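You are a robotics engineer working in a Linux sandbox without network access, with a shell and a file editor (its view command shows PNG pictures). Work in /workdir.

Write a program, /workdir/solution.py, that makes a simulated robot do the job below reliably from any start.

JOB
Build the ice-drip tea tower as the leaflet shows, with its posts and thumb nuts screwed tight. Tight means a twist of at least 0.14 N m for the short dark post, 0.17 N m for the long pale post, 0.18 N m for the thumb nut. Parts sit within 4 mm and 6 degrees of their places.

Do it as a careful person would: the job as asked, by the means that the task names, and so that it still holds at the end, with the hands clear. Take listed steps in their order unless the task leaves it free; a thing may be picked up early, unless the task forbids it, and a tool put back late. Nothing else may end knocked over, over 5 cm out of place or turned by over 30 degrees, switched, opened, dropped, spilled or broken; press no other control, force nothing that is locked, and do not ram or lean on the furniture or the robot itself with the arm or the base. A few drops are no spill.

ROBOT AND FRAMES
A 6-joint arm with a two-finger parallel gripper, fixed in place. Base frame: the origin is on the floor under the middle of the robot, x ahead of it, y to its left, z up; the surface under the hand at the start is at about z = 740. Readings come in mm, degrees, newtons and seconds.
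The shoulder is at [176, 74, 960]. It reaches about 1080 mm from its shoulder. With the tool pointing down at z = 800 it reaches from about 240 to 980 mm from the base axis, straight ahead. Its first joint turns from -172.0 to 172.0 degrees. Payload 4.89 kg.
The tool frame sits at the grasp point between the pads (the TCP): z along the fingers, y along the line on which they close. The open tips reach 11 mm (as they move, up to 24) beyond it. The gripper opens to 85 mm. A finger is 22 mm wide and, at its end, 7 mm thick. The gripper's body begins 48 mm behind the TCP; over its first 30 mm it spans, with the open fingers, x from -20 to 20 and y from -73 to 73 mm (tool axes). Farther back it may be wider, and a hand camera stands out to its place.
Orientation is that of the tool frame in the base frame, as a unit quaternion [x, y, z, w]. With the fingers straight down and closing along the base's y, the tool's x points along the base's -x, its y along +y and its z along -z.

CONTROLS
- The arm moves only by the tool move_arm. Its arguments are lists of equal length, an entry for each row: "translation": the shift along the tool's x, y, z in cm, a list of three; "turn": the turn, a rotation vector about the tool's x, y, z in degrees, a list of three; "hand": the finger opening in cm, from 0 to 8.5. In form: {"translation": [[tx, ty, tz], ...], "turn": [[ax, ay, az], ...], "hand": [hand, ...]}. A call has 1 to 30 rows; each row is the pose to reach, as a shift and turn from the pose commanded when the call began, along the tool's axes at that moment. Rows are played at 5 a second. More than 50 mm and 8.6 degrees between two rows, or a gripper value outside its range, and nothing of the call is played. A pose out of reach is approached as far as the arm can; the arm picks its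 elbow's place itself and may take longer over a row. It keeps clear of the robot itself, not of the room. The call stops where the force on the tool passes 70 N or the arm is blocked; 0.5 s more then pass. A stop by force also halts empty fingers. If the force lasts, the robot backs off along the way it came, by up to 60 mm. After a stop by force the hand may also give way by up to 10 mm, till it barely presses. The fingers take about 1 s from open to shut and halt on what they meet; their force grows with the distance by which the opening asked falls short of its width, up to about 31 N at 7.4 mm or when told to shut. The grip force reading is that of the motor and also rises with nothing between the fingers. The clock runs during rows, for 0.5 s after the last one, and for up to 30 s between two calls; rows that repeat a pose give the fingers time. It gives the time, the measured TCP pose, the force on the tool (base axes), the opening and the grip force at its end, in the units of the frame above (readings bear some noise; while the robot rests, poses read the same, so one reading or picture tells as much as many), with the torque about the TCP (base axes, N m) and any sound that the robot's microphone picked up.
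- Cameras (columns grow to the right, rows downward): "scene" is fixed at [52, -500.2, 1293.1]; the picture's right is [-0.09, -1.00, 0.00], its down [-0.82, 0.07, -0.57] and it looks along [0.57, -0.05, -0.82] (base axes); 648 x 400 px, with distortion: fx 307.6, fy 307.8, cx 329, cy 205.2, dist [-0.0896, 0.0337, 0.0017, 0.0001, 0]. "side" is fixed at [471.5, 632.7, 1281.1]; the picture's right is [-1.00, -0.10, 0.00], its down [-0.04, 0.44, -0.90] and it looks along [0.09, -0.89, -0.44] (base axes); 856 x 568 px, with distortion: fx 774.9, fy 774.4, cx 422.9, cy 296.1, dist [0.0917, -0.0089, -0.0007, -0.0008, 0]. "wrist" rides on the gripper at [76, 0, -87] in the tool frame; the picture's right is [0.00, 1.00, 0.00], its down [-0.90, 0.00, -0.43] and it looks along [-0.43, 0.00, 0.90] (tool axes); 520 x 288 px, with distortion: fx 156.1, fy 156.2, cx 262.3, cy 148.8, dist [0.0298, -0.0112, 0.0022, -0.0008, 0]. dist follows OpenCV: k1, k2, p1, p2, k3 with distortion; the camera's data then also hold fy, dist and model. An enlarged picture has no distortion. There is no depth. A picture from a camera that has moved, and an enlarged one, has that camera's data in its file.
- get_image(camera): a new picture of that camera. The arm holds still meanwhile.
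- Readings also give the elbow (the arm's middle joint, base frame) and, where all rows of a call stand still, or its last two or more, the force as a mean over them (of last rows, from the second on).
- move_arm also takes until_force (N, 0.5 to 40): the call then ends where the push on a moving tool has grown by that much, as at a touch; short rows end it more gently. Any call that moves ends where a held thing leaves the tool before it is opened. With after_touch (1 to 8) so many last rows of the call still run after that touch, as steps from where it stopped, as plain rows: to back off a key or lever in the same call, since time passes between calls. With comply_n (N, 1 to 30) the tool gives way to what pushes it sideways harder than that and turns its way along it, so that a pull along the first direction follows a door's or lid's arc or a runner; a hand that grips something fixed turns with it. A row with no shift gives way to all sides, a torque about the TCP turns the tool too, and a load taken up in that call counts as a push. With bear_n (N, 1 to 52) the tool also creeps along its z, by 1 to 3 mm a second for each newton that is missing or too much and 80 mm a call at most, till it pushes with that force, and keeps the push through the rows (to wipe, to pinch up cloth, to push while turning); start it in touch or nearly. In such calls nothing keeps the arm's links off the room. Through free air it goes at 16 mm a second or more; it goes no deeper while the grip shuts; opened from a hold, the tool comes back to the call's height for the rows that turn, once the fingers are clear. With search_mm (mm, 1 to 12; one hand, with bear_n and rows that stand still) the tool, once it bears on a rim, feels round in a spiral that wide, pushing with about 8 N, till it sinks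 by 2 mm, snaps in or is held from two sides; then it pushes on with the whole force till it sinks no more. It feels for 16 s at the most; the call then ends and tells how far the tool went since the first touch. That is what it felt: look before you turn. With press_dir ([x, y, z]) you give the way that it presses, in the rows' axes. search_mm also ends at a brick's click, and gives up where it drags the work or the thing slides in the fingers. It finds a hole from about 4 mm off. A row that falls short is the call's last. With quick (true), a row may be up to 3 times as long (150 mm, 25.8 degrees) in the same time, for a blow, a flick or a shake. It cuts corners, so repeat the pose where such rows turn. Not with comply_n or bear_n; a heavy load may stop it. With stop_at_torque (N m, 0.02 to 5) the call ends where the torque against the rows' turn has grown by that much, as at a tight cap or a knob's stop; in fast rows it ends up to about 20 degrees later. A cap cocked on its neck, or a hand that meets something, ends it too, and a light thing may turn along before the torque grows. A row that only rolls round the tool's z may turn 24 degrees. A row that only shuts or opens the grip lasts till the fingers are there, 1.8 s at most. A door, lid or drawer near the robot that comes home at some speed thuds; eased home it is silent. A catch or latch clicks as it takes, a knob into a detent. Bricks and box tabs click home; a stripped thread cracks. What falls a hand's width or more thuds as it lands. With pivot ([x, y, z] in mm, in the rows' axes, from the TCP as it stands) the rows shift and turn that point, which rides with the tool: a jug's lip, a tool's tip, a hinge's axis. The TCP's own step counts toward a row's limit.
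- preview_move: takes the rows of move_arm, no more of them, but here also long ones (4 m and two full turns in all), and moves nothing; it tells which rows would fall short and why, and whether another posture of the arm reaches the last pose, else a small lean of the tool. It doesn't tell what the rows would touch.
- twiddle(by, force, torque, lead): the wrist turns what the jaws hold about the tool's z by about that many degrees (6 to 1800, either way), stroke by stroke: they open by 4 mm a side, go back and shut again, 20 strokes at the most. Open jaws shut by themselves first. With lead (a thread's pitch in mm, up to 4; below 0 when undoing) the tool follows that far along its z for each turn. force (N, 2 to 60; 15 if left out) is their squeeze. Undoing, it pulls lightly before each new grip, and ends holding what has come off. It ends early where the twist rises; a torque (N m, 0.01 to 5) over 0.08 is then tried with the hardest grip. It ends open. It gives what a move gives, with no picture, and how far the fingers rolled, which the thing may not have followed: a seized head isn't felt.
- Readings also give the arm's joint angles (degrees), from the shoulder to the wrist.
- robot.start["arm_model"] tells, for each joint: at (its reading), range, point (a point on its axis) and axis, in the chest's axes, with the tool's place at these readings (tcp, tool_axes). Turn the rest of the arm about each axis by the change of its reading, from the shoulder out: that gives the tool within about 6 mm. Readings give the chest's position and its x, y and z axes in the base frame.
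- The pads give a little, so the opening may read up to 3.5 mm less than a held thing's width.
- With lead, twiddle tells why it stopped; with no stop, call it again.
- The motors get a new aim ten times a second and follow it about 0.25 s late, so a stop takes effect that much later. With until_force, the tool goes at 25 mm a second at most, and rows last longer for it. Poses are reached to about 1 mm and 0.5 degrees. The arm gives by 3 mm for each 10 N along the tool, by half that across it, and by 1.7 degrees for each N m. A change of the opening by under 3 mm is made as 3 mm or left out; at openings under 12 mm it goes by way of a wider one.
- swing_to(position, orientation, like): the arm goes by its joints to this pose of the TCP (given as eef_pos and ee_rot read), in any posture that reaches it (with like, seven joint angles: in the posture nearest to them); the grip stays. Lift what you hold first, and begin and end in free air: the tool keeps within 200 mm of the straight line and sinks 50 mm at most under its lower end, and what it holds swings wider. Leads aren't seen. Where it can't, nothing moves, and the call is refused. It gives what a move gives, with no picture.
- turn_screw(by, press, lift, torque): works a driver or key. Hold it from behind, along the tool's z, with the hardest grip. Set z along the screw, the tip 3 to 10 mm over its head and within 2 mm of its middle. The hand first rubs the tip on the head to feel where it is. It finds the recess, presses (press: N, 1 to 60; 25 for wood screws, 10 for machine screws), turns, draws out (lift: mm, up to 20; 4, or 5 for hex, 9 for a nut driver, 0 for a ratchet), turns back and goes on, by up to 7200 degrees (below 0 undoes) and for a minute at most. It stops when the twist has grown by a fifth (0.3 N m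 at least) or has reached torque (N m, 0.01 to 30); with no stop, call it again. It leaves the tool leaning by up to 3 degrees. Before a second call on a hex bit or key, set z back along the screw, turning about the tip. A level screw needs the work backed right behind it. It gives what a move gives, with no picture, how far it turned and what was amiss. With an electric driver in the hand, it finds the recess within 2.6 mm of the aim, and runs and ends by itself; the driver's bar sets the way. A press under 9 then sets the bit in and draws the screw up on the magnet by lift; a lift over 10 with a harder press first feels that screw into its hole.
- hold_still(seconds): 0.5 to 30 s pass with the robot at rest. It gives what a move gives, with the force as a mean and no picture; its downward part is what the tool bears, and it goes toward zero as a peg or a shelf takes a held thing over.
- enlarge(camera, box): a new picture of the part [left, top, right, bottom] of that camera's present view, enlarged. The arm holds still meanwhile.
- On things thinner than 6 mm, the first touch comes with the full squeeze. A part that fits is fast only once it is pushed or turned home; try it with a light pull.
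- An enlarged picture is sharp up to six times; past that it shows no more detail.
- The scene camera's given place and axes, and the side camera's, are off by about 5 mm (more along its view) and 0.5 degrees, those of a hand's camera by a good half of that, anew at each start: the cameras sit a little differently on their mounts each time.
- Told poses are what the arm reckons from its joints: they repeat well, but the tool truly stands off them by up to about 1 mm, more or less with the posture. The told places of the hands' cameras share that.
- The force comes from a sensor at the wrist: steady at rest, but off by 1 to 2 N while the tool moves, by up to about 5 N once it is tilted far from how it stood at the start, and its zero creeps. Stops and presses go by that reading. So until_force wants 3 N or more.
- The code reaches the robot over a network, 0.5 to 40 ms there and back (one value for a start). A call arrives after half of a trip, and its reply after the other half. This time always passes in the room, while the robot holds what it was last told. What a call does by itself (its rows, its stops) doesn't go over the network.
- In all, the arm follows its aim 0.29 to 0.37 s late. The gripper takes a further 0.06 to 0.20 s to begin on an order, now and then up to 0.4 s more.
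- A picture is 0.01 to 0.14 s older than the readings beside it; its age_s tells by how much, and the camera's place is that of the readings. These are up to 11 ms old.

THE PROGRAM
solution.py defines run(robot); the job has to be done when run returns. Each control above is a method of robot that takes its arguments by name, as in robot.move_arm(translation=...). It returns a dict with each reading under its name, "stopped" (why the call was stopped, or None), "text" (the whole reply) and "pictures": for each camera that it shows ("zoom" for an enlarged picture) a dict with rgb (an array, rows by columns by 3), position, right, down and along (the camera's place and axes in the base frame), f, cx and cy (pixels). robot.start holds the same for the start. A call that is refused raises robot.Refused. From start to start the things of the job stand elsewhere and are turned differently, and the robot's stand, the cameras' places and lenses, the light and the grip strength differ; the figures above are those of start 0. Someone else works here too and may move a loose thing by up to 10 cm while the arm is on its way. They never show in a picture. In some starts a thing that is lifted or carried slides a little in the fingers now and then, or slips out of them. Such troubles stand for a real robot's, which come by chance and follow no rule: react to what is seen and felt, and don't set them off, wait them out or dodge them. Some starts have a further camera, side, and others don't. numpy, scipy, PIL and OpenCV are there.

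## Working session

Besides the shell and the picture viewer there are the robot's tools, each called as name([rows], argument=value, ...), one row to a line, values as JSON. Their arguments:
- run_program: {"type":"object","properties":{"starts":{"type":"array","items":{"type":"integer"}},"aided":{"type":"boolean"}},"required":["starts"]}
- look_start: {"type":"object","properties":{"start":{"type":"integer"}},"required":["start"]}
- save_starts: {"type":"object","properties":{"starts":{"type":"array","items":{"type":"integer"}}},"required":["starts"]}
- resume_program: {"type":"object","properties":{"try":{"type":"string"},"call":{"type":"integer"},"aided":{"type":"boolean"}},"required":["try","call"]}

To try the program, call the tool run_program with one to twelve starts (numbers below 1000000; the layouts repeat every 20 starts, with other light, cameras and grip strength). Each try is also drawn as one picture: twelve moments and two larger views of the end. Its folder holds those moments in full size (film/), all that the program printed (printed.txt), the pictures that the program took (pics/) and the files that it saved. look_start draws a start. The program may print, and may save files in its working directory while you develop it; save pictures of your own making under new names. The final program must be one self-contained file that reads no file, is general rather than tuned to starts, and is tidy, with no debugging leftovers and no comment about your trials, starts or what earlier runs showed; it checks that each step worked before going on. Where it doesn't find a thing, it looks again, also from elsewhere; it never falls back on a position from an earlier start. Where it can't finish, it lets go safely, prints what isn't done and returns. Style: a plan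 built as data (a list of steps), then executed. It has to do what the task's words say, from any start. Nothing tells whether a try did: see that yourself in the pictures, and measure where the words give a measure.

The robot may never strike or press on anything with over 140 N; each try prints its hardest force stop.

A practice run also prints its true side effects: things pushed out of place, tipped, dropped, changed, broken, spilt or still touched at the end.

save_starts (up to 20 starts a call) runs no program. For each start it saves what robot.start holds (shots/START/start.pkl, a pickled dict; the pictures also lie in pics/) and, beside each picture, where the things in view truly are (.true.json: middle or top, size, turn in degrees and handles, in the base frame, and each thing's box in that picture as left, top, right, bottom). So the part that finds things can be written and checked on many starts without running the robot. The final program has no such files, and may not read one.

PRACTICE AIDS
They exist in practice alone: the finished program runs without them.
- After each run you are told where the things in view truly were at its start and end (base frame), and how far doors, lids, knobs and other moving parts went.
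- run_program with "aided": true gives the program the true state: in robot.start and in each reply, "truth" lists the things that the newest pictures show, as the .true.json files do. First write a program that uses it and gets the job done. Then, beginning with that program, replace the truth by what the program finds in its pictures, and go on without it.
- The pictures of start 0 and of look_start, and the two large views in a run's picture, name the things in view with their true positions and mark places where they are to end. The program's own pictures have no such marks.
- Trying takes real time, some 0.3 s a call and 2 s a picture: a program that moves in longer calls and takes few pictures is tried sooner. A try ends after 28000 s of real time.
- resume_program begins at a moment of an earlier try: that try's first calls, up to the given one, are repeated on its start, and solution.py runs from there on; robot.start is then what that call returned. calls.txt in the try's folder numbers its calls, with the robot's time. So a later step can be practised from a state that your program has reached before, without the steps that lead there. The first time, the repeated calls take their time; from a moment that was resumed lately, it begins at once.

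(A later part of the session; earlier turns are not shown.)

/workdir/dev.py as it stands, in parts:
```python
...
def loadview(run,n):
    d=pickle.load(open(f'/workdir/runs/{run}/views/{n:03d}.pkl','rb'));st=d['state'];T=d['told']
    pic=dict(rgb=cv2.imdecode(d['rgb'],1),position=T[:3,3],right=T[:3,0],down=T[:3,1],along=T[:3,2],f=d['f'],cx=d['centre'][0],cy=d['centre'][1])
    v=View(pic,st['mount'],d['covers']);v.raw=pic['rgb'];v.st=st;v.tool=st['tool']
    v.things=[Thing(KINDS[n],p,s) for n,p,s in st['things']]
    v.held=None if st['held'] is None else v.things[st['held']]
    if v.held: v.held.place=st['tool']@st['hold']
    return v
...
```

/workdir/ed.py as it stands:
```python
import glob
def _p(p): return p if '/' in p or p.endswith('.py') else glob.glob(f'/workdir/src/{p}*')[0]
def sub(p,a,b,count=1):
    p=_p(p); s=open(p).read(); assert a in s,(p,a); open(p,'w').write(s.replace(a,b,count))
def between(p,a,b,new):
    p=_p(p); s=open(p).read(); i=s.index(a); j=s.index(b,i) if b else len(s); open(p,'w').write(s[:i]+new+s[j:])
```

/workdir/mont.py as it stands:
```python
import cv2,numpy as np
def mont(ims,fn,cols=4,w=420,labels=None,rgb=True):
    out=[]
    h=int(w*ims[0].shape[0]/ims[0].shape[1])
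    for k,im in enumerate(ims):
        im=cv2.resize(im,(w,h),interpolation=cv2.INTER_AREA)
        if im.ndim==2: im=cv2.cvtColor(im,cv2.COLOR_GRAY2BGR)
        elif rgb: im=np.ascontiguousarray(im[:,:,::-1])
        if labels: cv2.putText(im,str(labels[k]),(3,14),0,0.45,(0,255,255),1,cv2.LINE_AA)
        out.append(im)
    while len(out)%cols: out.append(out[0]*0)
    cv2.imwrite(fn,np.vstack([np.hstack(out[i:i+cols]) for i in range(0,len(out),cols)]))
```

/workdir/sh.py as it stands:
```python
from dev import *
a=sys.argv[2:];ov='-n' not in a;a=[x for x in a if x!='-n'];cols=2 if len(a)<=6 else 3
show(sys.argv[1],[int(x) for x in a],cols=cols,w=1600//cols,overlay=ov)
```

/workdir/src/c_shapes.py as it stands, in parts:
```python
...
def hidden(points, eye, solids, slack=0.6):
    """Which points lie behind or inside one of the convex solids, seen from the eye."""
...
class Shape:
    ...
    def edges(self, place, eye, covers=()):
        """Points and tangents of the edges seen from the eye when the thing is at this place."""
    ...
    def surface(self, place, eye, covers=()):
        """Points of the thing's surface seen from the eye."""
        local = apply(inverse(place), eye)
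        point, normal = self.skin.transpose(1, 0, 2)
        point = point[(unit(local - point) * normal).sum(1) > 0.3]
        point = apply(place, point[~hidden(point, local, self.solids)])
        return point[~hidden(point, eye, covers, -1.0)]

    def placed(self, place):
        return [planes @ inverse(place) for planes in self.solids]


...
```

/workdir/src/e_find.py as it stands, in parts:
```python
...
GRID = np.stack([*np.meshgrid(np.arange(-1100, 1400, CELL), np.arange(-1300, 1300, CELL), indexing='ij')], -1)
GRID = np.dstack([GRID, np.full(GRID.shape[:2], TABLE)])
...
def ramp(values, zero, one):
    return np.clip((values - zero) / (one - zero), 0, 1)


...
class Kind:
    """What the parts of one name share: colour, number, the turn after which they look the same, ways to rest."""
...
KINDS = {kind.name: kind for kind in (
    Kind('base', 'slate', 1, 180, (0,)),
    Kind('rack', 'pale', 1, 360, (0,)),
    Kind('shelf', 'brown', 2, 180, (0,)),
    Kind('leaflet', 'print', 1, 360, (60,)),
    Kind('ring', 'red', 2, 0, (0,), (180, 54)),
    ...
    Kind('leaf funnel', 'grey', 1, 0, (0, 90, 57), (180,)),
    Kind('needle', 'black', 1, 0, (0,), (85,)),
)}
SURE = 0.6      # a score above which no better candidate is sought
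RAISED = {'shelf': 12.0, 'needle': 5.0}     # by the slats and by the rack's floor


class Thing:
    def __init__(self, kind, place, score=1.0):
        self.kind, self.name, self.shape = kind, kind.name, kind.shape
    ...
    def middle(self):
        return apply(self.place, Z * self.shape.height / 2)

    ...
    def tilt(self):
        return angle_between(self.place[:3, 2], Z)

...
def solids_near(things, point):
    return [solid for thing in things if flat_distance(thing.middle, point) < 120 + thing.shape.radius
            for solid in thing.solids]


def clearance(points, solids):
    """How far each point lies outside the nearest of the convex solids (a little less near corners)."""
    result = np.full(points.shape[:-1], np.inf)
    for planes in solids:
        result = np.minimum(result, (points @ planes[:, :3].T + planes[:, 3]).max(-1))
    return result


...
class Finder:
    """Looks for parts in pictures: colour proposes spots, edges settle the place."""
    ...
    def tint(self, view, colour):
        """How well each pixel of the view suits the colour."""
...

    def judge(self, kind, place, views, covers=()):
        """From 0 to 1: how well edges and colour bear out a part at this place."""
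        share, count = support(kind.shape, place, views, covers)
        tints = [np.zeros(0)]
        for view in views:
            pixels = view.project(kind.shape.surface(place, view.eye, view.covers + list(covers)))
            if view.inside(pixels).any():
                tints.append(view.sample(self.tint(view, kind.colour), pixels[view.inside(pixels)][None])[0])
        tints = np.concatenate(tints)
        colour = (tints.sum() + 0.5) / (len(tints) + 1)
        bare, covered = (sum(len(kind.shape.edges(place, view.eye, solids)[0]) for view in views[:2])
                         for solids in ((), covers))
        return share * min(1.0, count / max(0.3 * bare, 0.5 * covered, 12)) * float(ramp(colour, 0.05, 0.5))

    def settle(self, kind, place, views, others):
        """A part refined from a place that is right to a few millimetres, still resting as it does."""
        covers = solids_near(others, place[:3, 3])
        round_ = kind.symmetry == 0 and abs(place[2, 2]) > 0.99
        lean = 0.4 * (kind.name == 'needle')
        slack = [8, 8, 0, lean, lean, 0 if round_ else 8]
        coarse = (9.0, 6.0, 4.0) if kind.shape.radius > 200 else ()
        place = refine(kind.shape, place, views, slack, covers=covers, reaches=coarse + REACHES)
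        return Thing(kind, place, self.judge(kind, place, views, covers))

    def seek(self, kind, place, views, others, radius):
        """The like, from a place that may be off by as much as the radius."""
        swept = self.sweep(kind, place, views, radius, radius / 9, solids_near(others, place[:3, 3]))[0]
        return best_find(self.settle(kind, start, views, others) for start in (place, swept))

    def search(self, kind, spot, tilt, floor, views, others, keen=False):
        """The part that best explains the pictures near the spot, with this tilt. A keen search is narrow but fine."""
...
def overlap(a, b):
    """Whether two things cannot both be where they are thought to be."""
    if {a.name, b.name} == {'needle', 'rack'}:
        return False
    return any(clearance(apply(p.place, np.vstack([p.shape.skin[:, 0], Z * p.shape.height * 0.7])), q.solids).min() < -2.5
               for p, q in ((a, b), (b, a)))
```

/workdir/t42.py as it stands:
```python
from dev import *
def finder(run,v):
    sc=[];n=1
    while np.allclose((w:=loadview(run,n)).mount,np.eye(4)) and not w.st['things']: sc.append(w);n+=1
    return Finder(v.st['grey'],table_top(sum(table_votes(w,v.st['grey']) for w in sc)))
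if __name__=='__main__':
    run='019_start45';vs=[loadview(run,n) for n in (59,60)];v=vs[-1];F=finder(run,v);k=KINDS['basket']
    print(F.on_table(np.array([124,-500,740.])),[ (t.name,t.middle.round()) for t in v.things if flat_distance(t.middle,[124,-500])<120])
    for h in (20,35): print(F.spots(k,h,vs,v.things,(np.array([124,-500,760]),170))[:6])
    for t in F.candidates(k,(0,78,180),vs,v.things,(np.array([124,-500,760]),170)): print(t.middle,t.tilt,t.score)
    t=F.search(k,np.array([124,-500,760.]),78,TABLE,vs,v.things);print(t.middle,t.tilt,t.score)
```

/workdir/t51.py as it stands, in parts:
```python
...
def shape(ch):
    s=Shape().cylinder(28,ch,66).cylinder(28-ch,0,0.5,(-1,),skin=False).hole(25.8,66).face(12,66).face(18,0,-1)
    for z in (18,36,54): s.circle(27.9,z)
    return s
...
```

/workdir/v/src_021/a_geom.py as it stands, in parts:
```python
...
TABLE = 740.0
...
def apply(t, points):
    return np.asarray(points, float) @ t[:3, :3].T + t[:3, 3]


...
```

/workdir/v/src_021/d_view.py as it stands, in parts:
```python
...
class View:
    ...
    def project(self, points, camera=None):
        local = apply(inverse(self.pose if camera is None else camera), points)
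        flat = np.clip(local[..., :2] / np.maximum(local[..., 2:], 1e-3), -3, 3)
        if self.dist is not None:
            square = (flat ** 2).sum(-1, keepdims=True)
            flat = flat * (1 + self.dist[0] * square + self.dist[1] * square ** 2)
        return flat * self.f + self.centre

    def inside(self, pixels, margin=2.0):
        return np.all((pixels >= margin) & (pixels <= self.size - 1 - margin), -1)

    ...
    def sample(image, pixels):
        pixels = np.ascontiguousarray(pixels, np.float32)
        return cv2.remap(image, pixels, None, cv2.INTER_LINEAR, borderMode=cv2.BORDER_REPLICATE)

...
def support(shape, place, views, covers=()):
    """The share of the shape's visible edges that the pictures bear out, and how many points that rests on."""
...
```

View /workdir/v/a.png

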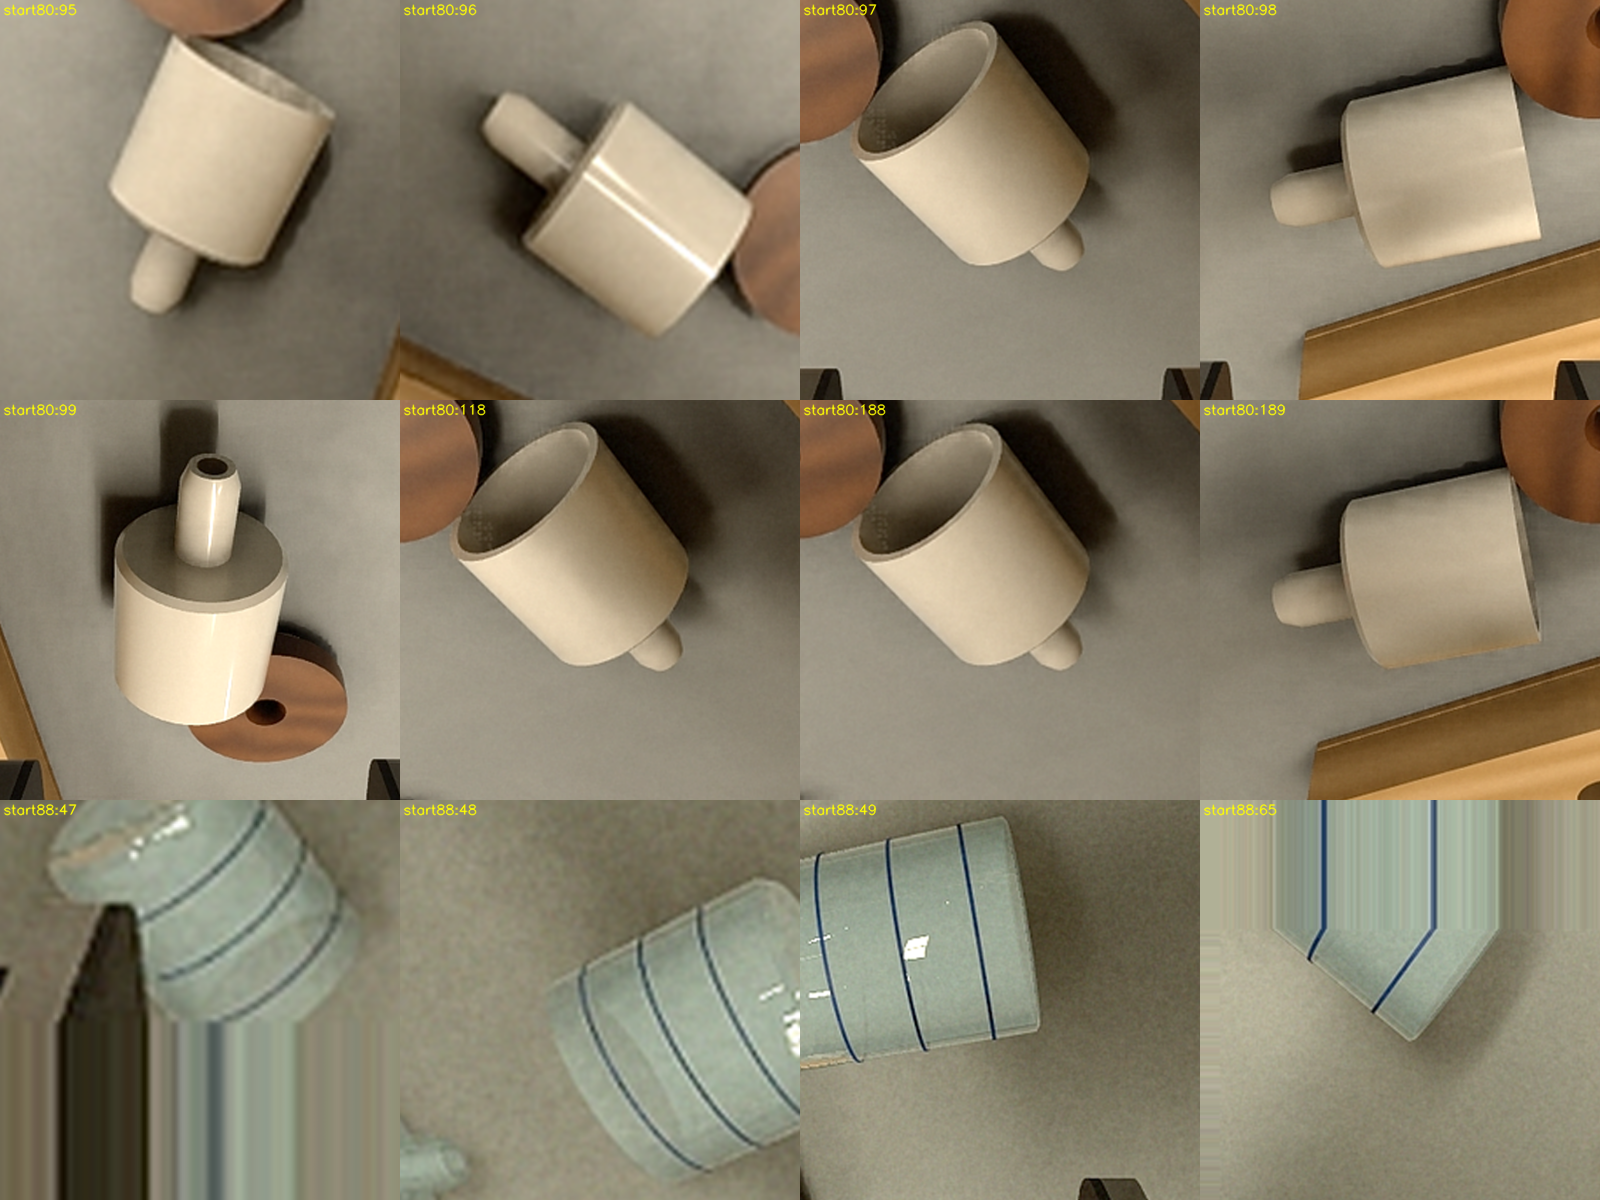

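```bash
cd /workdir && python3 - <<'E'
from t42 import *
run='022_start80';vs=[loadview(run,n) for n in (97,98,99)];v=vs[-1];F=finder(run,v);k=KINDS['leaf funnel']
for others in (v.things,[t for t in v.things if t.name!='lid']):
    t=F.search(k,np.array([284,-601,764.]),90,TABLE,vs,others,True)
    print(t.middle,t.tilt,t.score,support(k.shape,t.place,vs),[o.name for o in others if overlap(t,o)])
for w in vs:
    px=w.project(k.shape.surface(t.place,w.eye,w.covers));F.tint(w,'grey');r,b,l=w.fields['shades']
    print(np.median(w.sample(r,px[None])),np.median(w.sample(b,px[None])),np.median(w.sample(l,px[None])),w.sample(F.tint(w,'grey'),px[None]).mean())
E
./lg.sh 022_start82 | grep -E "^(upper ring|needle)" | cut -c1-190 | head -60
```

```text
[ 283.66 -601.15  764.  ] 90.0 0.6570294697144016 (0.6493255021019475, 352) ['lid']
[ 283.66 -601.17  764.  ] 90.0 0.6497189860761389 (0.6497189860761389, 352) []
0.06542058 -0.089558996 1.0808008 0.667803
0.04379777 -0.050075114 1.175549 1.0
0.04262377 -0.04666658 1.3449235 1.0
upper ring: 1529 c520 confirm view165 False <ring [ 527.9 -307.6 749. ] tilt0 s0.86> moved [0. 0. 0.] 0.0
upper ring: 1529 c520 < take False
upper ring: 1529 c520 > find_again <ring [ 527.9 -307.6 749. ] tilt0 s0.86>
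upper ring: 1536 c525 locate ring (view166,view167) (<ring [ 557. -294.3 749. ] tilt0 s0.61>) TRUE d[3. 2.3 0. ] tilt180
upper ring: 1540 c527 confirm view168 True <ring [ 557.7 -293.7 749. ] tilt0 s0.63> moved [0.7 0.5 0. ] 0.0 TRUE d[2.3 1.7 0. ] tilt180
upper ring: 1541 c529 confirm view169 True <ring [ 556.5 -294.3 749. ] tilt0 s0.49> moved [-1.2 -0.6 0. ] 0.0 TRUE d[3.5 2.3 0. ] tilt180
upper ring: 1543 c531 confirm view170 True <ring [ 557.7 -294. 749. ] tilt0 s0.54> moved [1.2 0.3 0. ] 0.0 TRUE d[2.3 2. 0. ] tilt180
upper ring: 1545 c533 !! TROUBLE the fingers did not close on the ring as they should
upper ring: 1545 c533 > recover upper ring
upper ring: 1558 c540 > find_again <ring [ 557.7 -294. 749. ] tilt0 s0.54> ()
upper ring: 1568 c545 locate ring (view173,view174) (<ring [ 556.9 -294. 749. ] tilt0 s0.61>) TRUE d[3.1 2. 0. ] tilt180
upper ring: 1573 c549 confirm view176 True <ring [ 557.4 -293.9 749. ] tilt0 s0.48> moved [-0.4 -0.1 0. ] 0.0 TRUE d[2.6 1.9 0. ] tilt180
upper ring: 1577 c553 !! TROUBLE the fingers did not close on the ring as they should
upper ring: 1577 c553 > recover upper ring
upper ring: 1590 c560 > find_again <ring [ 557.8 -294. 749. ] tilt0 s0.53> ()
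upper ring: 1600 c565 locate ring (view180,view181) (<ring [ 559.6 -293.2 749. ] tilt180 s0.86>) TRUE d[0.4 1.2 0. ] tilt180
upper ring: 1600 c565 < choose (<grasp ring yaw315 lean36 skew144 open62 along0>,T[ 567.6 -284.3 758.2]) cpu2.0
upper ring: 1626 c580 > find_again <ring [ 560. -280. 760.4] tilt76 s0.83>
upper ring: 1634 c585 locate ring (view186,view187) (<ring [ 579.8 -290.1 749. ] tilt0 s0.88>) TRUE d[1.2 1.1 0. ] tilt0
needle: 1781 c677 confirm view216 True <needle [ 296.6 -725.3 796. ] tilt1 s0.70> moved [ 0.5 -0.8 -0. ] 0.0 TRUE d[1.4 2.3 0. ] tilt2
needle: 1782 c679 confirm view217 True <needle [ 296.3 -725.3 796. ] tilt1 s0.70> moved [-0.2 0. -0. ] 0.0 TRUE d[1.7 2.3 0. ] tilt2
needle: 1784 c681 confirm view218 True <needle [ 296.2 -725.4 796. ] tilt1 s0.68> moved [-0.1 -0. -0. ] 0.0 TRUE d[1.8 2.4 0. ] tilt2
needle: 1788 c684 !! INJECT row 6 of 13
needle: 1793 c687 !! INJECT at [ 402.6 -531.5 1141.8] None
needle: 1793 c687 !! TROUBLE the arm was stopped (the held thing left the tool)
needle: 1793 c687 > recover needle
needle: 1804 c694 > find_again <needle [ 402.7 -531.8 791. ] tilt0 s0.68> ()
needle: 1815 c700 locate needle (view221,view222) (<needle [ 379.5 -593.2 752.1] tilt85 s0.58>,<needle [ 460.9 -470.3 903. ] tilt0 s0.32>,<needle [ 435.6 -490.2 814. ] tilt0 s0.27>)
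needle: 1854 c707 locate closer (view223,view224,view225) (<needle [ 368.4 -596.8 752.8] tilt94 s0.29>,<needle [ 445.8 -531. 755.8] tilt90 s0.22>)
needle: 1875 c714 locate closer (view226,view227,view228) (<needle [ 419.2 -451.5 859.1] tilt85 s0.28>,<needle [ 461.7 -470.4 903. ] tilt0 s0.27>)
needle: 1897 c721 locate closer (view229,view230,view231) (<needle [ 391.1 -472.9 770.1] tilt85 s0.28>,<needle [ 425.6 -482.1 812.8] tilt9 s0.18>)
needle: 1897 c721 < look_for False cpu42.3
needle: 1947 c755 locate needle (view246,view247) (<needle [ 471.8 -485.9 793. ] tilt12 s0.45>)
needle: 1978 c762 locate closer (view248,view249,view250) (<needle [ 453.3 -502.6 791. ] tilt5 s0.21>)
needle: 1978 c762 < look_for False cpu21.8
needle: 1992 c767 locate needle (view251,view252) (<needle [ 454.4 -405.8 814. ] tilt11 s0.29>,<needle [ 493. -445.6 859.1] tilt85 s0.19>)
needle: 2018 c774 locate closer (view253,view254,view255) (<needle [ 436.1 -414.8 814.3] tilt30 s0.23>)
needle: 2040 c781 locate closer (view256,view257,view258) (<needle [ 457.2 -392.6 893. ] tilt13 s0.24>)
needle: 2040 c781 < look_for False cpu24.5
needle: 2056 c786 locate needle (view259,view260) (<needle [ 374. -595.8 752.1] tilt85 s0.43>,<needle [ 440.5 -508.3 790.6] tilt10 s0.39>,<needle [ 396.6 -459.7 791. ] tilt0 s0.29>)
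needle: 2092 c793 locate closer (view261,view262,view263) (<needle [ 365.6 -604.3 751.5] tilt90 s0.33>)
needle: 2112 c800 locate closer (view264,view265,view266) ()
needle: 2132 c807 locate closer (view267,view268,view269) ()
needle: 2132 c807 < look_for False cpu36.5
needle: 2181 c841 locate needle (view284,view285) (<needle [ 473.7 -488.5 795.5] tilt12 s0.33>,<needle [ 503.7 -481.2 788.6] tilt71 s0.32>)
needle: 2213 c848 locate closer (view286,view287,view288) (<needle [ 466.5 -484.3 788. ] tilt33 s0.23>)
needle: 2232 c855 locate closer (view289,view290,view291) (<needle [ 508.2 -484.8 779.5] tilt70 s0.33>,<needle [ 451.6 -479. 779.6] tilt90 s0.30>,<needle [ 480.5 -520.4 820.4] tilt1 s0.25>)
needle: 2232 c855 < look_for False cpu28.7
needle: 2248 c860 locate needle (view292,view293) (<needle [ 349.9 -406.5 792.1] tilt7 s0.43>,<needle [ 433.5 -503.3 791. ] tilt0 s0.35>)
needle: 2286 c867 locate closer (view294,view295,view296) (<needle [ 340.3 -415.6 792.2] tilt13 s0.27>)
needle: 2307 c874 locate closer (view297,view298,view299) (<needle [ 443. -503.1 788.6] tilt21 s0.22>)
needle: 2307 c874 < look_for False cpu34.9
needle: 2322 c879 locate needle (view300,view301) (<needle [ 412.2 -409.2 859.1] tilt85 s0.24>,<needle [ 466. -404.3 796. ] tilt0 s0.20>)
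needle: 2352 c886 locate closer (view302,view303,view304) (<needle [ 378.1 -462.7 902.2] tilt21 s0.40>,<needle [ 350. -403.5 858.4] tilt91 s0.36>,<needle [ 412.6 -410.4 859.3] tilt80 s0.19>)
needle: 2376 c893 locate closer (view305,view306,view307) ()
needle: 2376 c893 < look_for False cpu28.6
needle: 2376 c893 !! TROUBLE no needle is to be seen
needle: 2376 c893 > recover needle
needle: 2440 c933 locate needle (view324) (<needle [ 773.1 -708.5 761.1] tilt78 s0.54>,<needle [ 788.5 -784. 747.1] tilt85 s0.39>)
needle: 2457 c940 locate closer (view325,view326,view327) (<needle [ 784.1 -772.3 760.7] tilt90 s0.39>,<needle [ 769.6 -700.1 767.1] tilt61 s0.32>,<needle [ 795. -739. 797.3] tilt19 s0.23>)
```

```bash
cd /workdir && ./lg.sh 022_start89 022_start86| grep -E "^(needle|==)" | cut -c1-190 | head -40;  ./lg.sh 022_start91 | grep -E "^(ice)" | cut -c1-190 | head -8; ./lg.sh 022_start87 | grep -E "^(lower ring)" | cut -c1-190 | head -30
```

```text
== 022_start89
needle: 1752 c684 !! INJECT row 6 of 16
needle: 1759 c687 !! INJECT at [ 545.4 -463. 1102.8] None
needle: 1759 c687 !! TROUBLE the arm was stopped (the held thing left the tool)
needle: 1759 c687 > recover needle
needle: 1769 c694 > find_again <needle [ 545.5 -463.1 791. ] tilt0 s0.68> ()
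needle: 1780 c700 locate needle (view214,view215) (<needle [ 603.2 -346.9 963.1] tilt85 s0.29>,<needle [ 599.1 -377.6 795.9] tilt9 s0.27>,<needle [ 434.9 -615.5 747.1] tilt85 s0.21>)
needle: 1815 c707 locate closer (view216,view217,view218) ()
needle: 1837 c714 locate closer (view219,view220,view221) ()
needle: 1857 c721 locate closer (view222,view223,view224) (<needle [ 425. -619.9 756.5] tilt97 s0.35>,<needle [ 484.5 -557.6 747.1] tilt85 s0.34>)
needle: 1857 c721 < look_for False cpu34.5
needle: 1902 c754 locate needle (view239,view240) (<needle [ 569.2 -368.7 793.3] tilt9 s0.33>,<needle [ 537.8 -415.9 747.1] tilt85 s0.26>,<needle [ 535.4 -347.4 747.1] tilt85 s0.22>)
needle: 1928 c761 locate closer (view241,view242,view243) (<needle [ 564.3 -362.4 794. ] tilt1 s0.21>)
needle: 1947 c768 locate closer (view244,view245,view246) (<needle [ 566.8 -367.2 791.6] tilt1 s0.24>)
needle: 1967 c775 locate closer (view247,view248,view249) (<needle [ 561.7 -370.3 788.9] tilt19 s0.30>)
needle: 1967 c775 < look_for False cpu25.7
needle: 1967 c775 locate needle () ()
needle: 1967 c775 < look_for False
needle: 1981 c780 locate needle (view250,view251) (<needle [ 595.5 -382.3 814. ] tilt0 s0.34>,<needle [ 559.4 -365. 757.5] tilt100 s0.29>)
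needle: 2009 c787 locate closer (view252,view253,view254) (<needle [ 560.3 -360.1 770.1] tilt85 s0.28>)
needle: 2031 c794 locate closer (view255,view256,view257) (<needle [ 565.8 -369. 751.9] tilt79 s0.30>)
needle: 2031 c794 < look_for False cpu25.6
needle: 2078 c826 locate needle (view271,view272) (<needle [ 883.9 -462.1 747.1] tilt85 s0.51>) TRUE d[ 0.1 1.1 -0.1] tilt85
needle: 2096 c832 locate closer (view273,view274,view275) (<needle [ 883.9 -461.5 747.1] tilt84 s0.59>,<needle [ 921.6 -455.4 791. ] tilt0 s0.23>) TRUE d[ 0.1 0.5 -0.1] tilt85
needle: 2096 c832 !! TROUBLE the hand finds no way to take the needle
needle: 2096 c832 > recover needle
needle: 2112 c839 > find_again <needle [ 883.9 -461.5 747.1] tilt84 s0.59> ()
needle: 2123 c845 locate needle (view278,view279) (<needle [ 884.5 -461.9 747.1] tilt85 s0.48>) TRUE d[-0.5 0.9 -0.1] tilt85
needle: 2143 c851 locate closer (view280,view281,view282) (<needle [ 884.4 -461.3 746.7] tilt85 s0.65>) TRUE d[-0.4 0.3 0.3] tilt85
needle: 2143 c851 !! TROUBLE the hand finds no way to take the needle
needle: 2143 c851 > recover needle
needle: 2158 c858 > find_again <needle [ 884.4 -461.3 746.7] tilt85 s0.65> ()
needle: 2169 c864 locate needle (view285,view286) (<needle [ 884.2 -461.8 747.1] tilt85 s0.48>) TRUE d[-0.2 0.8 -0.1] tilt85
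needle: 2189 c870 locate closer (view287,view288,view289) (<needle [ 884.2 -461.5 747.1] tilt85 s0.59>,<needle [ 915.9 -455.6 794. ] tilt4 s0.26>) TRUE d[-0.2 0.5 -0.1] tilt85
needle: 2189 c870 !! TROUBLE the hand finds no way to take the needle
needle: 2189 c870 > recover needle
needle: 2205 c877 > find_again <needle [ 884.2 -461.5 747.1] tilt85 s0.59> ()
needle: 2216 c883 locate needle (view292,view293) (<needle [ 884.4 -462.2 747.1] tilt85 s0.49>) TRUE d[-0.4 1.2 -0.1] tilt85
needle: 2237 c889 locate closer (view294,view295,view296) (<needle [ 884. -461.3 747.1] tilt84 s0.64>) TRUE d[ 0. 0.3 -0.1] tilt85
needle: 2237 c889 !! TROUBLE the hand finds no way to take the needle
ice funnel: 1533 c597 !! INJECT row 4 of 11
ice funnel: 1537 c600 !! INJECT at [ 562.2 -408.5 1078.9] None
ice funnel: 1537 c600 !! TROUBLE the arm was stopped (the held thing left the tool)
ice funnel: 1537 c600 > recover ice funnel
ice funnel: 1547 c607 > find_again <ice funnel [ 563. -409.4 991. ] tilt0 s0.72> ()
ice funnel: 1558 c613 locate ice funnel (view188,view189) ()
ice funnel: 1558 c613 < look_for False cpu2.0
ice funnel: 1620 c672 !! TROUBLE no ice funnel is to be seen
lower ring: 765 c276 !! INJECT row 2 of 14
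lower ring: 769 c279 !! INJECT at [ 536.1 -532.6 936.3] None
lower ring: 769 c279 !! TROUBLE the arm was stopped (the held thing left the tool)
lower ring: 769 c279 > recover lower ring
lower ring: 779 c286 > find_again <ring [ 536.3 -533.1 758. ] tilt0 s0.85> ()
lower ring: 790 c292 locate ring (view93,view94) (<ring [ 646.1 -555.3 749. ] tilt0 s0.64>) TRUE d[ 3.9 -0.7 0. ] tilt180
lower ring: 795 c296 confirm view96 True <ring [ 646.8 -553.5 749. ] tilt0 s0.42> moved [-1.1 1.9 0. ] 0.0 TRUE d[ 3.2 -2.5 0. ] tilt180
lower ring: 797 c298 confirm view97 True <ring [ 646.9 -553.3 749. ] tilt0 s0.41> moved [0. 0.3 0. ] 0.0 TRUE d[ 3.1 -2.7 0. ] tilt180
lower ring: 798 c299 !! TROUBLE the fingers did not close on the ring as they should
lower ring: 798 c299 > recover lower ring
lower ring: 810 c306 > find_again <ring [ 646.9 -553.3 749. ] tilt0 s0.41> ()
lower ring: 820 c312 locate ring (view100,view101) (<ring [ 648.1 -554.3 749. ] tilt0 s0.61>) TRUE d[ 1.9 -1.7 0. ] tilt180
lower ring: 825 c316 confirm view103 True <ring [ 646.8 -553.2 749. ] tilt0 s0.44> moved [-1.2 1.9 0. ] 0.0 TRUE d[ 3.2 -2.8 0. ] tilt180
lower ring: 827 c318 confirm view104 True <ring [ 646.7 -553.1 749. ] tilt0 s0.38> moved [-0.2 0.1 0. ] 0.0 TRUE d[ 3.3 -2.9 0. ] tilt180
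lower ring: 829 c320 !! TROUBLE the fingers did not close on the ring as they should
lower ring: 829 c320 > recover lower ring
lower ring: 841 c327 > find_again <ring [ 646.7 -553.1 749. ] tilt0 s0.38> ()
lower ring: 851 c333 locate ring (view107,view108) (<ring [ 649. -556.6 749. ] tilt180 s0.86>) TRUE d[1. 0.6 0. ] tilt180
lower ring: 851 c333 < choose (<grasp ring yaw17 lean36 skew144 open62 along0>,T[781. 71.3 758.2]) cpu32.7
lower ring: 906 c350 > find_again <ring [780. 80. 760.4] tilt76 s0.79>
lower ring: 914 c355 locate ring (view113,view114) (<ring [781.7 60.9 749. ] tilt0 s0.89>) TRUE d[0.3 0.1 0. ] tilt0
```

```bash
cd /workdir && python3 sh.py 022_start82 221 222 223 246 247 249 -n; ./lg.sh 022_start82 | grep -E "^(needle)" | cut -c1-190 | tail -14;  python3 - <<'E'
from dev import *
for n in (219,221,222,246,247,284):
    v=loadview('022_start82',n);print(n,[(t['centre'],t['tilt']) for t in v.st['truth'] if 'needle' in t['name']])
E
```

```text
needle: 2870 c1082 > recover needle
needle: 2937 c1122 locate needle (view405) (<needle [ 768.6 -710.3 752.1] tilt85 s0.46>)
needle: 2956 c1129 locate closer (view406,view407,view408) (<needle [ 791.1 -694.9 766. ] tilt62 s0.25>)
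needle: 2956 c1129 < look_for False cpu10.1
needle: 2968 c1133 locate needle (view409,view410) (<needle [ 467.6 -493.7 791. ] tilt0 s0.28>)
needle: 3002 c1140 locate closer (view411,view412,view413) ()
needle: 3002 c1140 < look_for False cpu26.3
needle: 3017 c1145 locate needle (view414,view415) (<needle [ 506.2 -494.9 795.3] tilt28 s0.33>,<needle [ 527.2 -552.2 756.6] tilt85 s0.30>)
needle: 3049 c1152 locate closer (view416,view417,view418) (<needle [ 502.5 -497.8 790.6] tilt38 s0.34>)
needle: 3071 c1159 locate closer (view419,view420,view421) (<needle [ 526.2 -517.2 800.4] tilt0 s0.68>) TRUE d[ 0.8 1.2 -9.4] tilt180
needle: 3084 c1162 confirm view422 True <needle [ 522.3 -514.7 800.4] tilt1 s0.55> moved [-3.9 2.6 0. ] -0.0 TRUE d[ 4.7 -1.3 -9.4] tilt180
needle: 3085 c1164 confirm view423 True <needle [ 522.5 -514.8 800.4] tilt1 s0.53> moved [ 0.2 -0.2 -0. ] 0.0 TRUE d[ 4.5 -1.2 -9.4] tilt180
needle: 3087 c1166 confirm view424 True <needle [ 522. -514. 800.4] tilt1 s0.47> moved [-0.6 0.8 -0. ] -0.0 TRUE d[ 5. -2. -9.4] tilt180
needle: 3090 c1168 !! TROUBLE the fingers did not close on the needle as they should
219 [([527.0, -516.0, 791.0], 180)]
221 [([527.0, -516.0, 791.0], 180)]
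222 [([527.0, -516.0, 791.0], 180)]
246 [([527.0, -516.0, 791.0], 180)]
247 [([527.0, -516.0, 791.0], 180)]
284 [([527.0, -516.0, 791.0], 180)]
```

View /workdir/v/a.png

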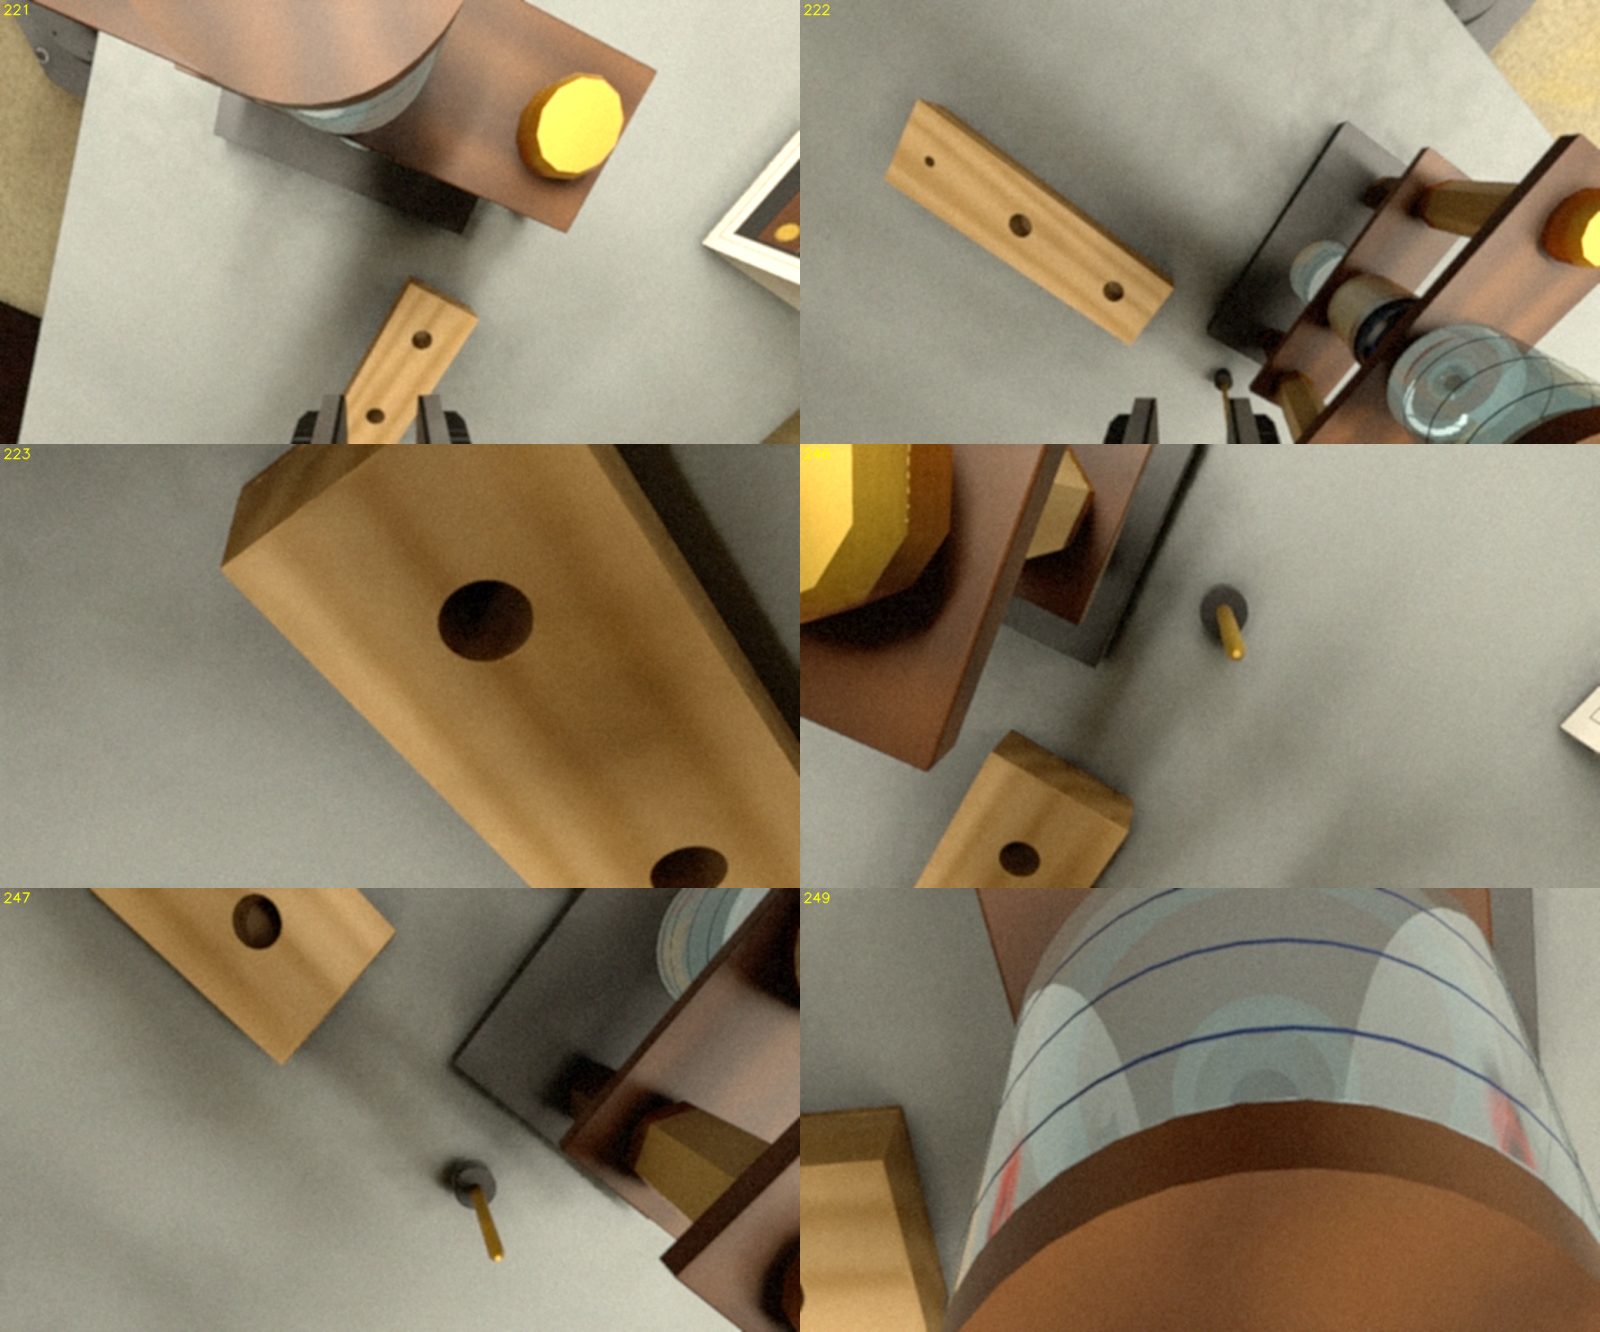

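```bash
cd /workdir && python3 - <<'E'
import glob,re
n=0;runs=0;nsl=0
for f in sorted(glob.glob('runs/0[12]*/log.txt')):
    L=open(f).read().split('\n');step='';c=0;steps=0
    for i,l in enumerate(L):
        if m:=re.search(r'> put (.*)',l): step=m[1].strip();steps+=1
        if ('. move' in l and 'left the tool' in l) or 'slipped out' in l:
            nxt=next((x for x in L[i:i+25] if ' locate ' in x),'')
            m=re.search(r'<[a-z ]+ (\[.*?\]) tilt(\d+)',nxt)
            print(f[5:-8],step,'|',re.sub(r' +',' ',l[l.index('] ')+2:l.index(' F ')] if ' F ' in l else l).replace(': the held thing left the tool',''),'|',m and m[0],re.findall(r'TRUE.*',nxt));c+=1
    n+=steps;nsl+=c
print(n,nsl)
E
```

```text
011_start39 upper shelf |  . move 20 hand 45.0 stopped in row 4 [ 686.1 -181.3 904.9] | None []
015_start46 beaker |  . move 3 hand 47.0 stopped in row 3 [ 167.6 -796.8 836.5] | <beaker [ 153.2 -795.   773. ] tilt0 ['TRUE d[ 0.8 -1.   0. ] tilt0']
015_start46 first pale post |  . move 10 hand 16.0 stopped in row 4 [ 662.8 -217.5 961.6] | <pale post [ 686.7 -151.9  796.5] tilt0 []
015_start46 second nut |  . move 16 hand 19.0 stopped in row 7 [ 516.6 -338.1 986.3] | <nut [ 493.7 -315.1  748.5] tilt180 []
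015_start51 first pale post |  . move 3 hand 16.0 stopped in row 3 [715.1 77.2 858.9] | <pale post [715.9  76.7 796.5] tilt0 []
019_start43  |  . move 17 hand 40.0 stopped in row 5 [734.8 176.6 909.5] | None []
019_start45  |  . move 3 hand 47.0 stopped in row 3 [ 125.3 -543.9 802.6] | None []
019_start60  |  . move 20 hand 11.0 stopped in row 20 [ 20.8 -689.2 887. ] | <beaker [ 259.8 -419.6  769.3] tilt90 ['TRUE d[ 0.2 -0.4 -2.3] tilt90']
020_start77 second dark post |  . move 17 hand 16.0 stopped in row 14 [ 572.4 -424.9 939. ] | <dark post [ 702.2 -419.5  759. ] tilt82 ['TRUE d[-1.2  1.5  3. ] tilt81']
020_start77 second dark post |  . move 20 hand 19.9 stopped in row 6 [ 627.6 -498.5 905.9] | <dark post [ 680.8 -483.   752.5] tilt90 ['TRUE d[ 0.2  1.  -0.5] tilt90']
022_start80 leaf funnel |  . move 15 hand 39.0 stopped in row 4 [ 312.8 -613.4 947.3] | <leaf funnel [ 282.4 -601.6  765.9] tilt57 ['TRUE d[ 1.6  0.6 -1.9] tilt90']
022_start87 first nut |  . move 13 hand 19.0 stopped in row 6 [ 615. -182.1 897.7] | <nut [ 571.8 -204.7  748.5] tilt0 ['TRUE d[ 0.2  0.7 -0.5] tilt0']
022_start87 second nut |  . move 3 hand 19.0 stopped in row 3 [ 514.7 -117.6 801.2] | <nut [ 513.8 -117.5  748.5] tilt0 []
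022_start87 ice funnel |  . move 3 hand 47.0 stopped in row 3 [ 560. -728.5 862. ] | <ice funnel [ 558.4 -730.1  786. ] tilt0 ['TRUE d[ 0.6  0.1 -0. ] tilt0']
022_start91 upper shelf |  . move 20 hand 45.0 stopped in row 1 [ 774.1 -183.8 814.4] | <shelf [ 778.8 -185.6  757. ] tilt0 ['TRUE d[ 0.2 -0.4  0. ] tilt0']
668 15
```

```bash
cd /workdir && cat t37.py; cat t44.py | head -40
```

```text
from t10 import *
import random
# every part fallen in every way at random spots: how many moves, and is there a way at all
rng=np.random.default_rng(int(sys.argv[1]));runs=sorted(glob.glob('runs/01[45]_*'));runs=[r for r in runs if glob.glob(r+'/state_*')]
cases=[(s,t) for s in PLAN if s.label.split()[0] not in('second',) and s.name!='shelf' for t in KINDS[s.name].tilts+KINDS[s.name].rare_tilts if t>20]
for step,tilt in cases:
    out=[];t0=time.time()
    for k in range(int(sys.argv[2])):
        b=load(runs[rng.integers(len(runs))]);b.built['base']=b.room.named('base')[0]
        for s in PLAN:
            if s is step: break
            p=[p for p in b.room.named(s.name) if p not in b.built.values()][0];p.place=b.seat_of(s);b.built[s.label]=p
        part=[p for p in b.room.named(step.name) if p not in b.built.values()][0]
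        for _ in range(50):
            c=part.middle+(b.built['base'].middle-part.middle)*rng.uniform(0,.7)+np.r_[rng.normal(0,35,2),0]
            place=resting(part.kind,c,rng.uniform(0,360),tilt)
            if needed_rise(apply(place,part.shape.corners)+Z,b.room.apart_from(part),3,0)<=0 and b.finder.on_table(c): break
        part.place=place;o=''
        for i in range(5):
            cost,gr,pl=b.next_move(part,b.seat_of(step))
            if gr is None: o+='NOWAY';break
            to=b.seat_of(step) if pl is None else pl;tool=b.placing(part,gr.hold,to,gr.width)[0]
            o+=f'{"D" if pl is None else "L" if pl[2,2]<.9 else "P"}{gr.lean}>{angle_between(tool[:3,2],-Z):.0f},'
            if pl is None:break
            part.place=pl
            if step.name in('ring','plate','lid') and 70<part.tilt<80: part.place=resting(part.kind,part.middle,0,0)
        out.append(o)
    print(step.name,tilt,f'{(time.time()-t0)/len(out):.0f}s',' | '.join(out),flush=True)
# false scores: look for each kind where all things are known
from t42 import *
import re
from multiprocessing import Pool
def one(a):
    run,ns=a;vs=[loadview(run,n) for n in ns];v=vs[-1];F=finder(run,v);spot=v.things[v.st['built']['base']].middle;out={}
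    for k in KINDS.values():
        if k.name in GRIPS:
            r=F.locate(k,vs,v.things,(spot,170))
            if r and (r:=r[0]).score>0.3: r0=r.score;r=(F.scrutinize(r,vs,v.things)+[r])[0];out[k.name]=(round(r0,2),round(r.score,2),round(r.tilt),*map(round,r.middle-spot))
    return f'{run} {ns} {out}'
if __name__=='__main__':
    J=[]
    for run in sys.argv[1:]:
        run=os.path.basename(run);L=[[int(x) for x in re.findall(r'\d+',m[1])] for l in open(f'runs/{run}/log.txt') if (m:=re.search(r'tower \((view\d+,view\d+)\)',l))]
        J+=[(run,L[i]) for i in (1,9)]
    with Pool(2) as P:
        for t in P.imap(one,J): print(t,flush=True)
```

```bash
cd /workdir && cp -r src v/src_022 && python3 - <<'E'
from ed import *
sub('e_find',"Kind('needle', 'black', 1, 0, (0,), (85,)),","Kind('needle', 'black', 1, 0, (0,), (85, 180)),")
sub('e_find',"""RAISED = {'shelf': 12.0, 'needle': 5.0}     # by the slats and by the rack's floor
""","""RAISED = {'shelf': 12.0, 'needle': 5.0}     # by the slats and by the rack's floor

# Stems that tell a part from its likes: from where to where on its axis, the colour, and whether the part has one.
STEMS = {'needle': (10, 78, 'brass', True), 'ice funnel': (5, 20, 'glass', True), 'beaker': (-21, -6, 'glass', False)}
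""")
between('e_find','    def judge(self','    def settle(self','''    def tinted(self, colour, views, shown):
        """The share of points that have the colour, half if there are none. `shown` gives them for each view."""
        values = [0.5]
        for view in views:
            pixels = view.project(shown(view))
            if view.inside(pixels).any():
                values.extend(view.sample(self.tint(view, colour), pixels[view.inside(pixels)][None])[0])
        return float(np.mean(values))

    def judge_stem(self, kind, place, views, covers):
        low, high, colour, present = STEMS[kind.name]
        axis = apply(place, np.linspace(low * Z, high * Z, 6))
        covers = covers + [solid for solid in kind.shape.placed(place) if clearance(axis, [solid]).min() > 0]
        share = self.tinted(colour, views, lambda view: axis[~hidden(axis, view.eye, view.covers + covers, -1.0)])
        return 0.4 + 0.6 * ramp(share if present else 1 - share, 0.15, 0.45)

    def judge(self, kind, place, views, covers):
        """From 0 to 1: how well edges and colour bear out a part at this place."""
        share, count = support(kind.shape, place, views, covers)
        colour = self.tinted(kind.colour, views, lambda view: kind.shape.surface(place, view.eye, view.covers + covers))
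        stem = self.judge_stem(kind, place, views, covers) if kind.name in STEMS else 1.0
        bare, covered = (sum(len(kind.shape.edges(place, view.eye, solids)[0]) for view in views[:2])
                         for solids in ((), covers))
        return float(share * min(1.0, count / max(0.3 * bare, 0.5 * covered, 12)) * ramp(colour, 0.05, 0.5) * stem)

''')
E
grep -n "judge(" src/*.py; cat > t52.py <<'E'
from t42 import *
import re
shares=[];_t=Finder.tinted
def spy(self,c,v,s): r=_t(self,c,v,s);shares.append(round(r,2));return r
Finder.tinted=spy
def sc(run,ns,name,place):
    vs=[loadview(run,n) for n in ns];v=vs[-1];F=Finder(v.st['grey'],np.ones(GRID.shape[:2],bool));k=KINDS[name]
    others=[t for t in v.things if t.name!=name and not (k.colour=='glass' and t.kind.colour=='glass')]
    if isinstance(place,tuple): t=F.search(k,np.array([*place[:2],760.]),place[2],TABLE,vs,others,len(place)>3)
    else: t=F.seek(k,place,vs,others,12)
    shares.clear();s=F.judge(k,t.place,vs,solids_near(others,t.middle))
    print(run,ns,name,t.middle.round(),round(t.tilt),f'{s:.2f}',shares)
for run in sorted(glob.glob('runs/02[12]_*')):
    run=os.path.basename(run)
    for l in open(f'runs/{run}/log.txt'):
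        if m:=re.search(r'confirm view(\d+) True <needle',l):
            v=loadview(run,int(m[1]));sc(run,[int(m[1])],'needle',[t for t in v.things if t.name=='needle'][0].place);break
sc('022_start82',[246,247],'needle',(527,-516,180))
sc('022_start82',[221,222],'needle',(527,-516,180))
sc('022_start82',[221,222],'needle',(379,-593,85))
sc('022_start89',[271,272],'needle',(884,-421,85));sc('022_start89',[271,272],'needle',(884,-501,85))
sc('022_start89',[273,274,275],'needle',(884,-421,85));sc('022_start89',[273,274,275],'needle',(884,-501,85))
for name in ('beaker','ice funnel'):
    sc('022_start88',[67,68,69],name,(681,-653,90));sc('022_start88',[65,66],name,(681,-653,90));sc('022_start88',[49,50,51],name,(600,-528,90))
    sc('021_start76',[18,19],name,(513,-807,90));sc('021_start70',[57,58,59],name,(439,-260,90));sc('019_start60',[74],name,(261,-418,180))
E
python3 t52.py
```

```text
src/e_find.py:256:    def judge(self, kind, place, views, covers):
src/e_find.py:273:        return Thing(kind, place, self.judge(kind, place, views, covers))
021_start61 [153] needle [ 263. -820.  796.] 1 0.71 [0.96, 0.83]
021_start63 [154] needle [ 288. -605.  796.] 2 0.79 [0.97, 0.83]
021_start65 [162] needle [ 363. -720.  796.] 1 0.69 [0.95, 0.83]
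021_start70 [171] needle [ 314. -608.  796.] 1 0.71 [0.94, 0.83]
021_start76 [180] needle [ 331. -796.  796.] 2 0.69 [0.96, 0.83]
021_start77 [166] needle [ 393. -713.  796.] 2 0.69 [0.97, 0.83]
021_start78 [144] needle [ 217. -747.  796.] 2 0.77 [0.96, 0.83]
021_start79 [151] needle [ 252. -641.  796.] 1 0.72 [0.96, 0.83]
022_start82 [216] needle [ 297. -725.  796.] 1 0.70 [0.96, 0.83]
022_start84 [186] needle [ 166. -766.  796.] 1 0.69 [0.95, 0.83]
022_start86 [177] needle [ 308. -791.  796.] 2 0.69 [0.96, 0.83]
022_start87 [228] needle [ 246. -645.  796.] 2 0.71 [0.96, 0.83]
022_start89 [209] needle [ 367. -624.  796.] 2 0.68 [0.96, 0.83]
022_start82 [246, 247] needle [ 526. -517.  791.] 180 0.69 [0.5, 0.88]
022_start82 [221, 222] needle [ 527. -517.  791.] 180 0.26 [0.94, 0.17]
022_start82 [221, 222] needle [ 368. -606.  747.] 85 0.35 [0.8, 0.5]
022_start89 [271, 272] needle [ 871. -413.  747.] 85 0.10 [0.81, 0.06]
022_start89 [271, 272] needle [ 945. -479.  747.] 85 0.09 [0.61, 0.08]
022_start89 [273, 274, 275] needle [ 856. -403.  747.] 85 0.11 [0.59, 0.05]
022_start89 [273, 274, 275] needle [ 850. -464.  747.] 85 0.08 [0.27, 0.32]
022_start88 [67, 68, 69] beaker [ 676. -644.  768.] 90 0.40 [0.92, 0.53]
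022_start88 [65, 66] beaker [ 681. -653.  768.] 90 0.22 [0.91, 0.96]
022_start88 [49, 50, 51] beaker [ 600. -528.  768.] 90 0.64 [0.85, 0.25]
021_start76 [18, 19] beaker [ 524. -824.  768.] 90 0.34 [0.94, 0.25]
021_start70 [57, 58, 59] beaker [ 439. -261.  768.] 90 0.53 [0.88, 0.03]
019_start60 [74] beaker [ 261. -418.  773.] 180 0.24 [0.97, 0.93]
022_start88 [67, 68, 69] ice funnel [ 675. -641.  768.] 90 0.66 [0.86, 0.97]
022_start88 [65, 66] ice funnel [ 675. -641.  768.] 90 0.58 [0.9, 0.96]
022_start88 [49, 50, 51] ice funnel [ 602. -531.  768.] 90 0.45 [0.85, 0.42]
021_start76 [18, 19] ice funnel [ 513. -806.  768.] 90 0.52 [0.97, 0.96]
021_start70 [57, 58, 59] ice funnel [ 440. -263.  768.] 90 0.38 [0.88, 0.6]
019_start60 [74] ice funnel [ 261. -417.  786.] 180 0.59 [0.97, 0.93]
```

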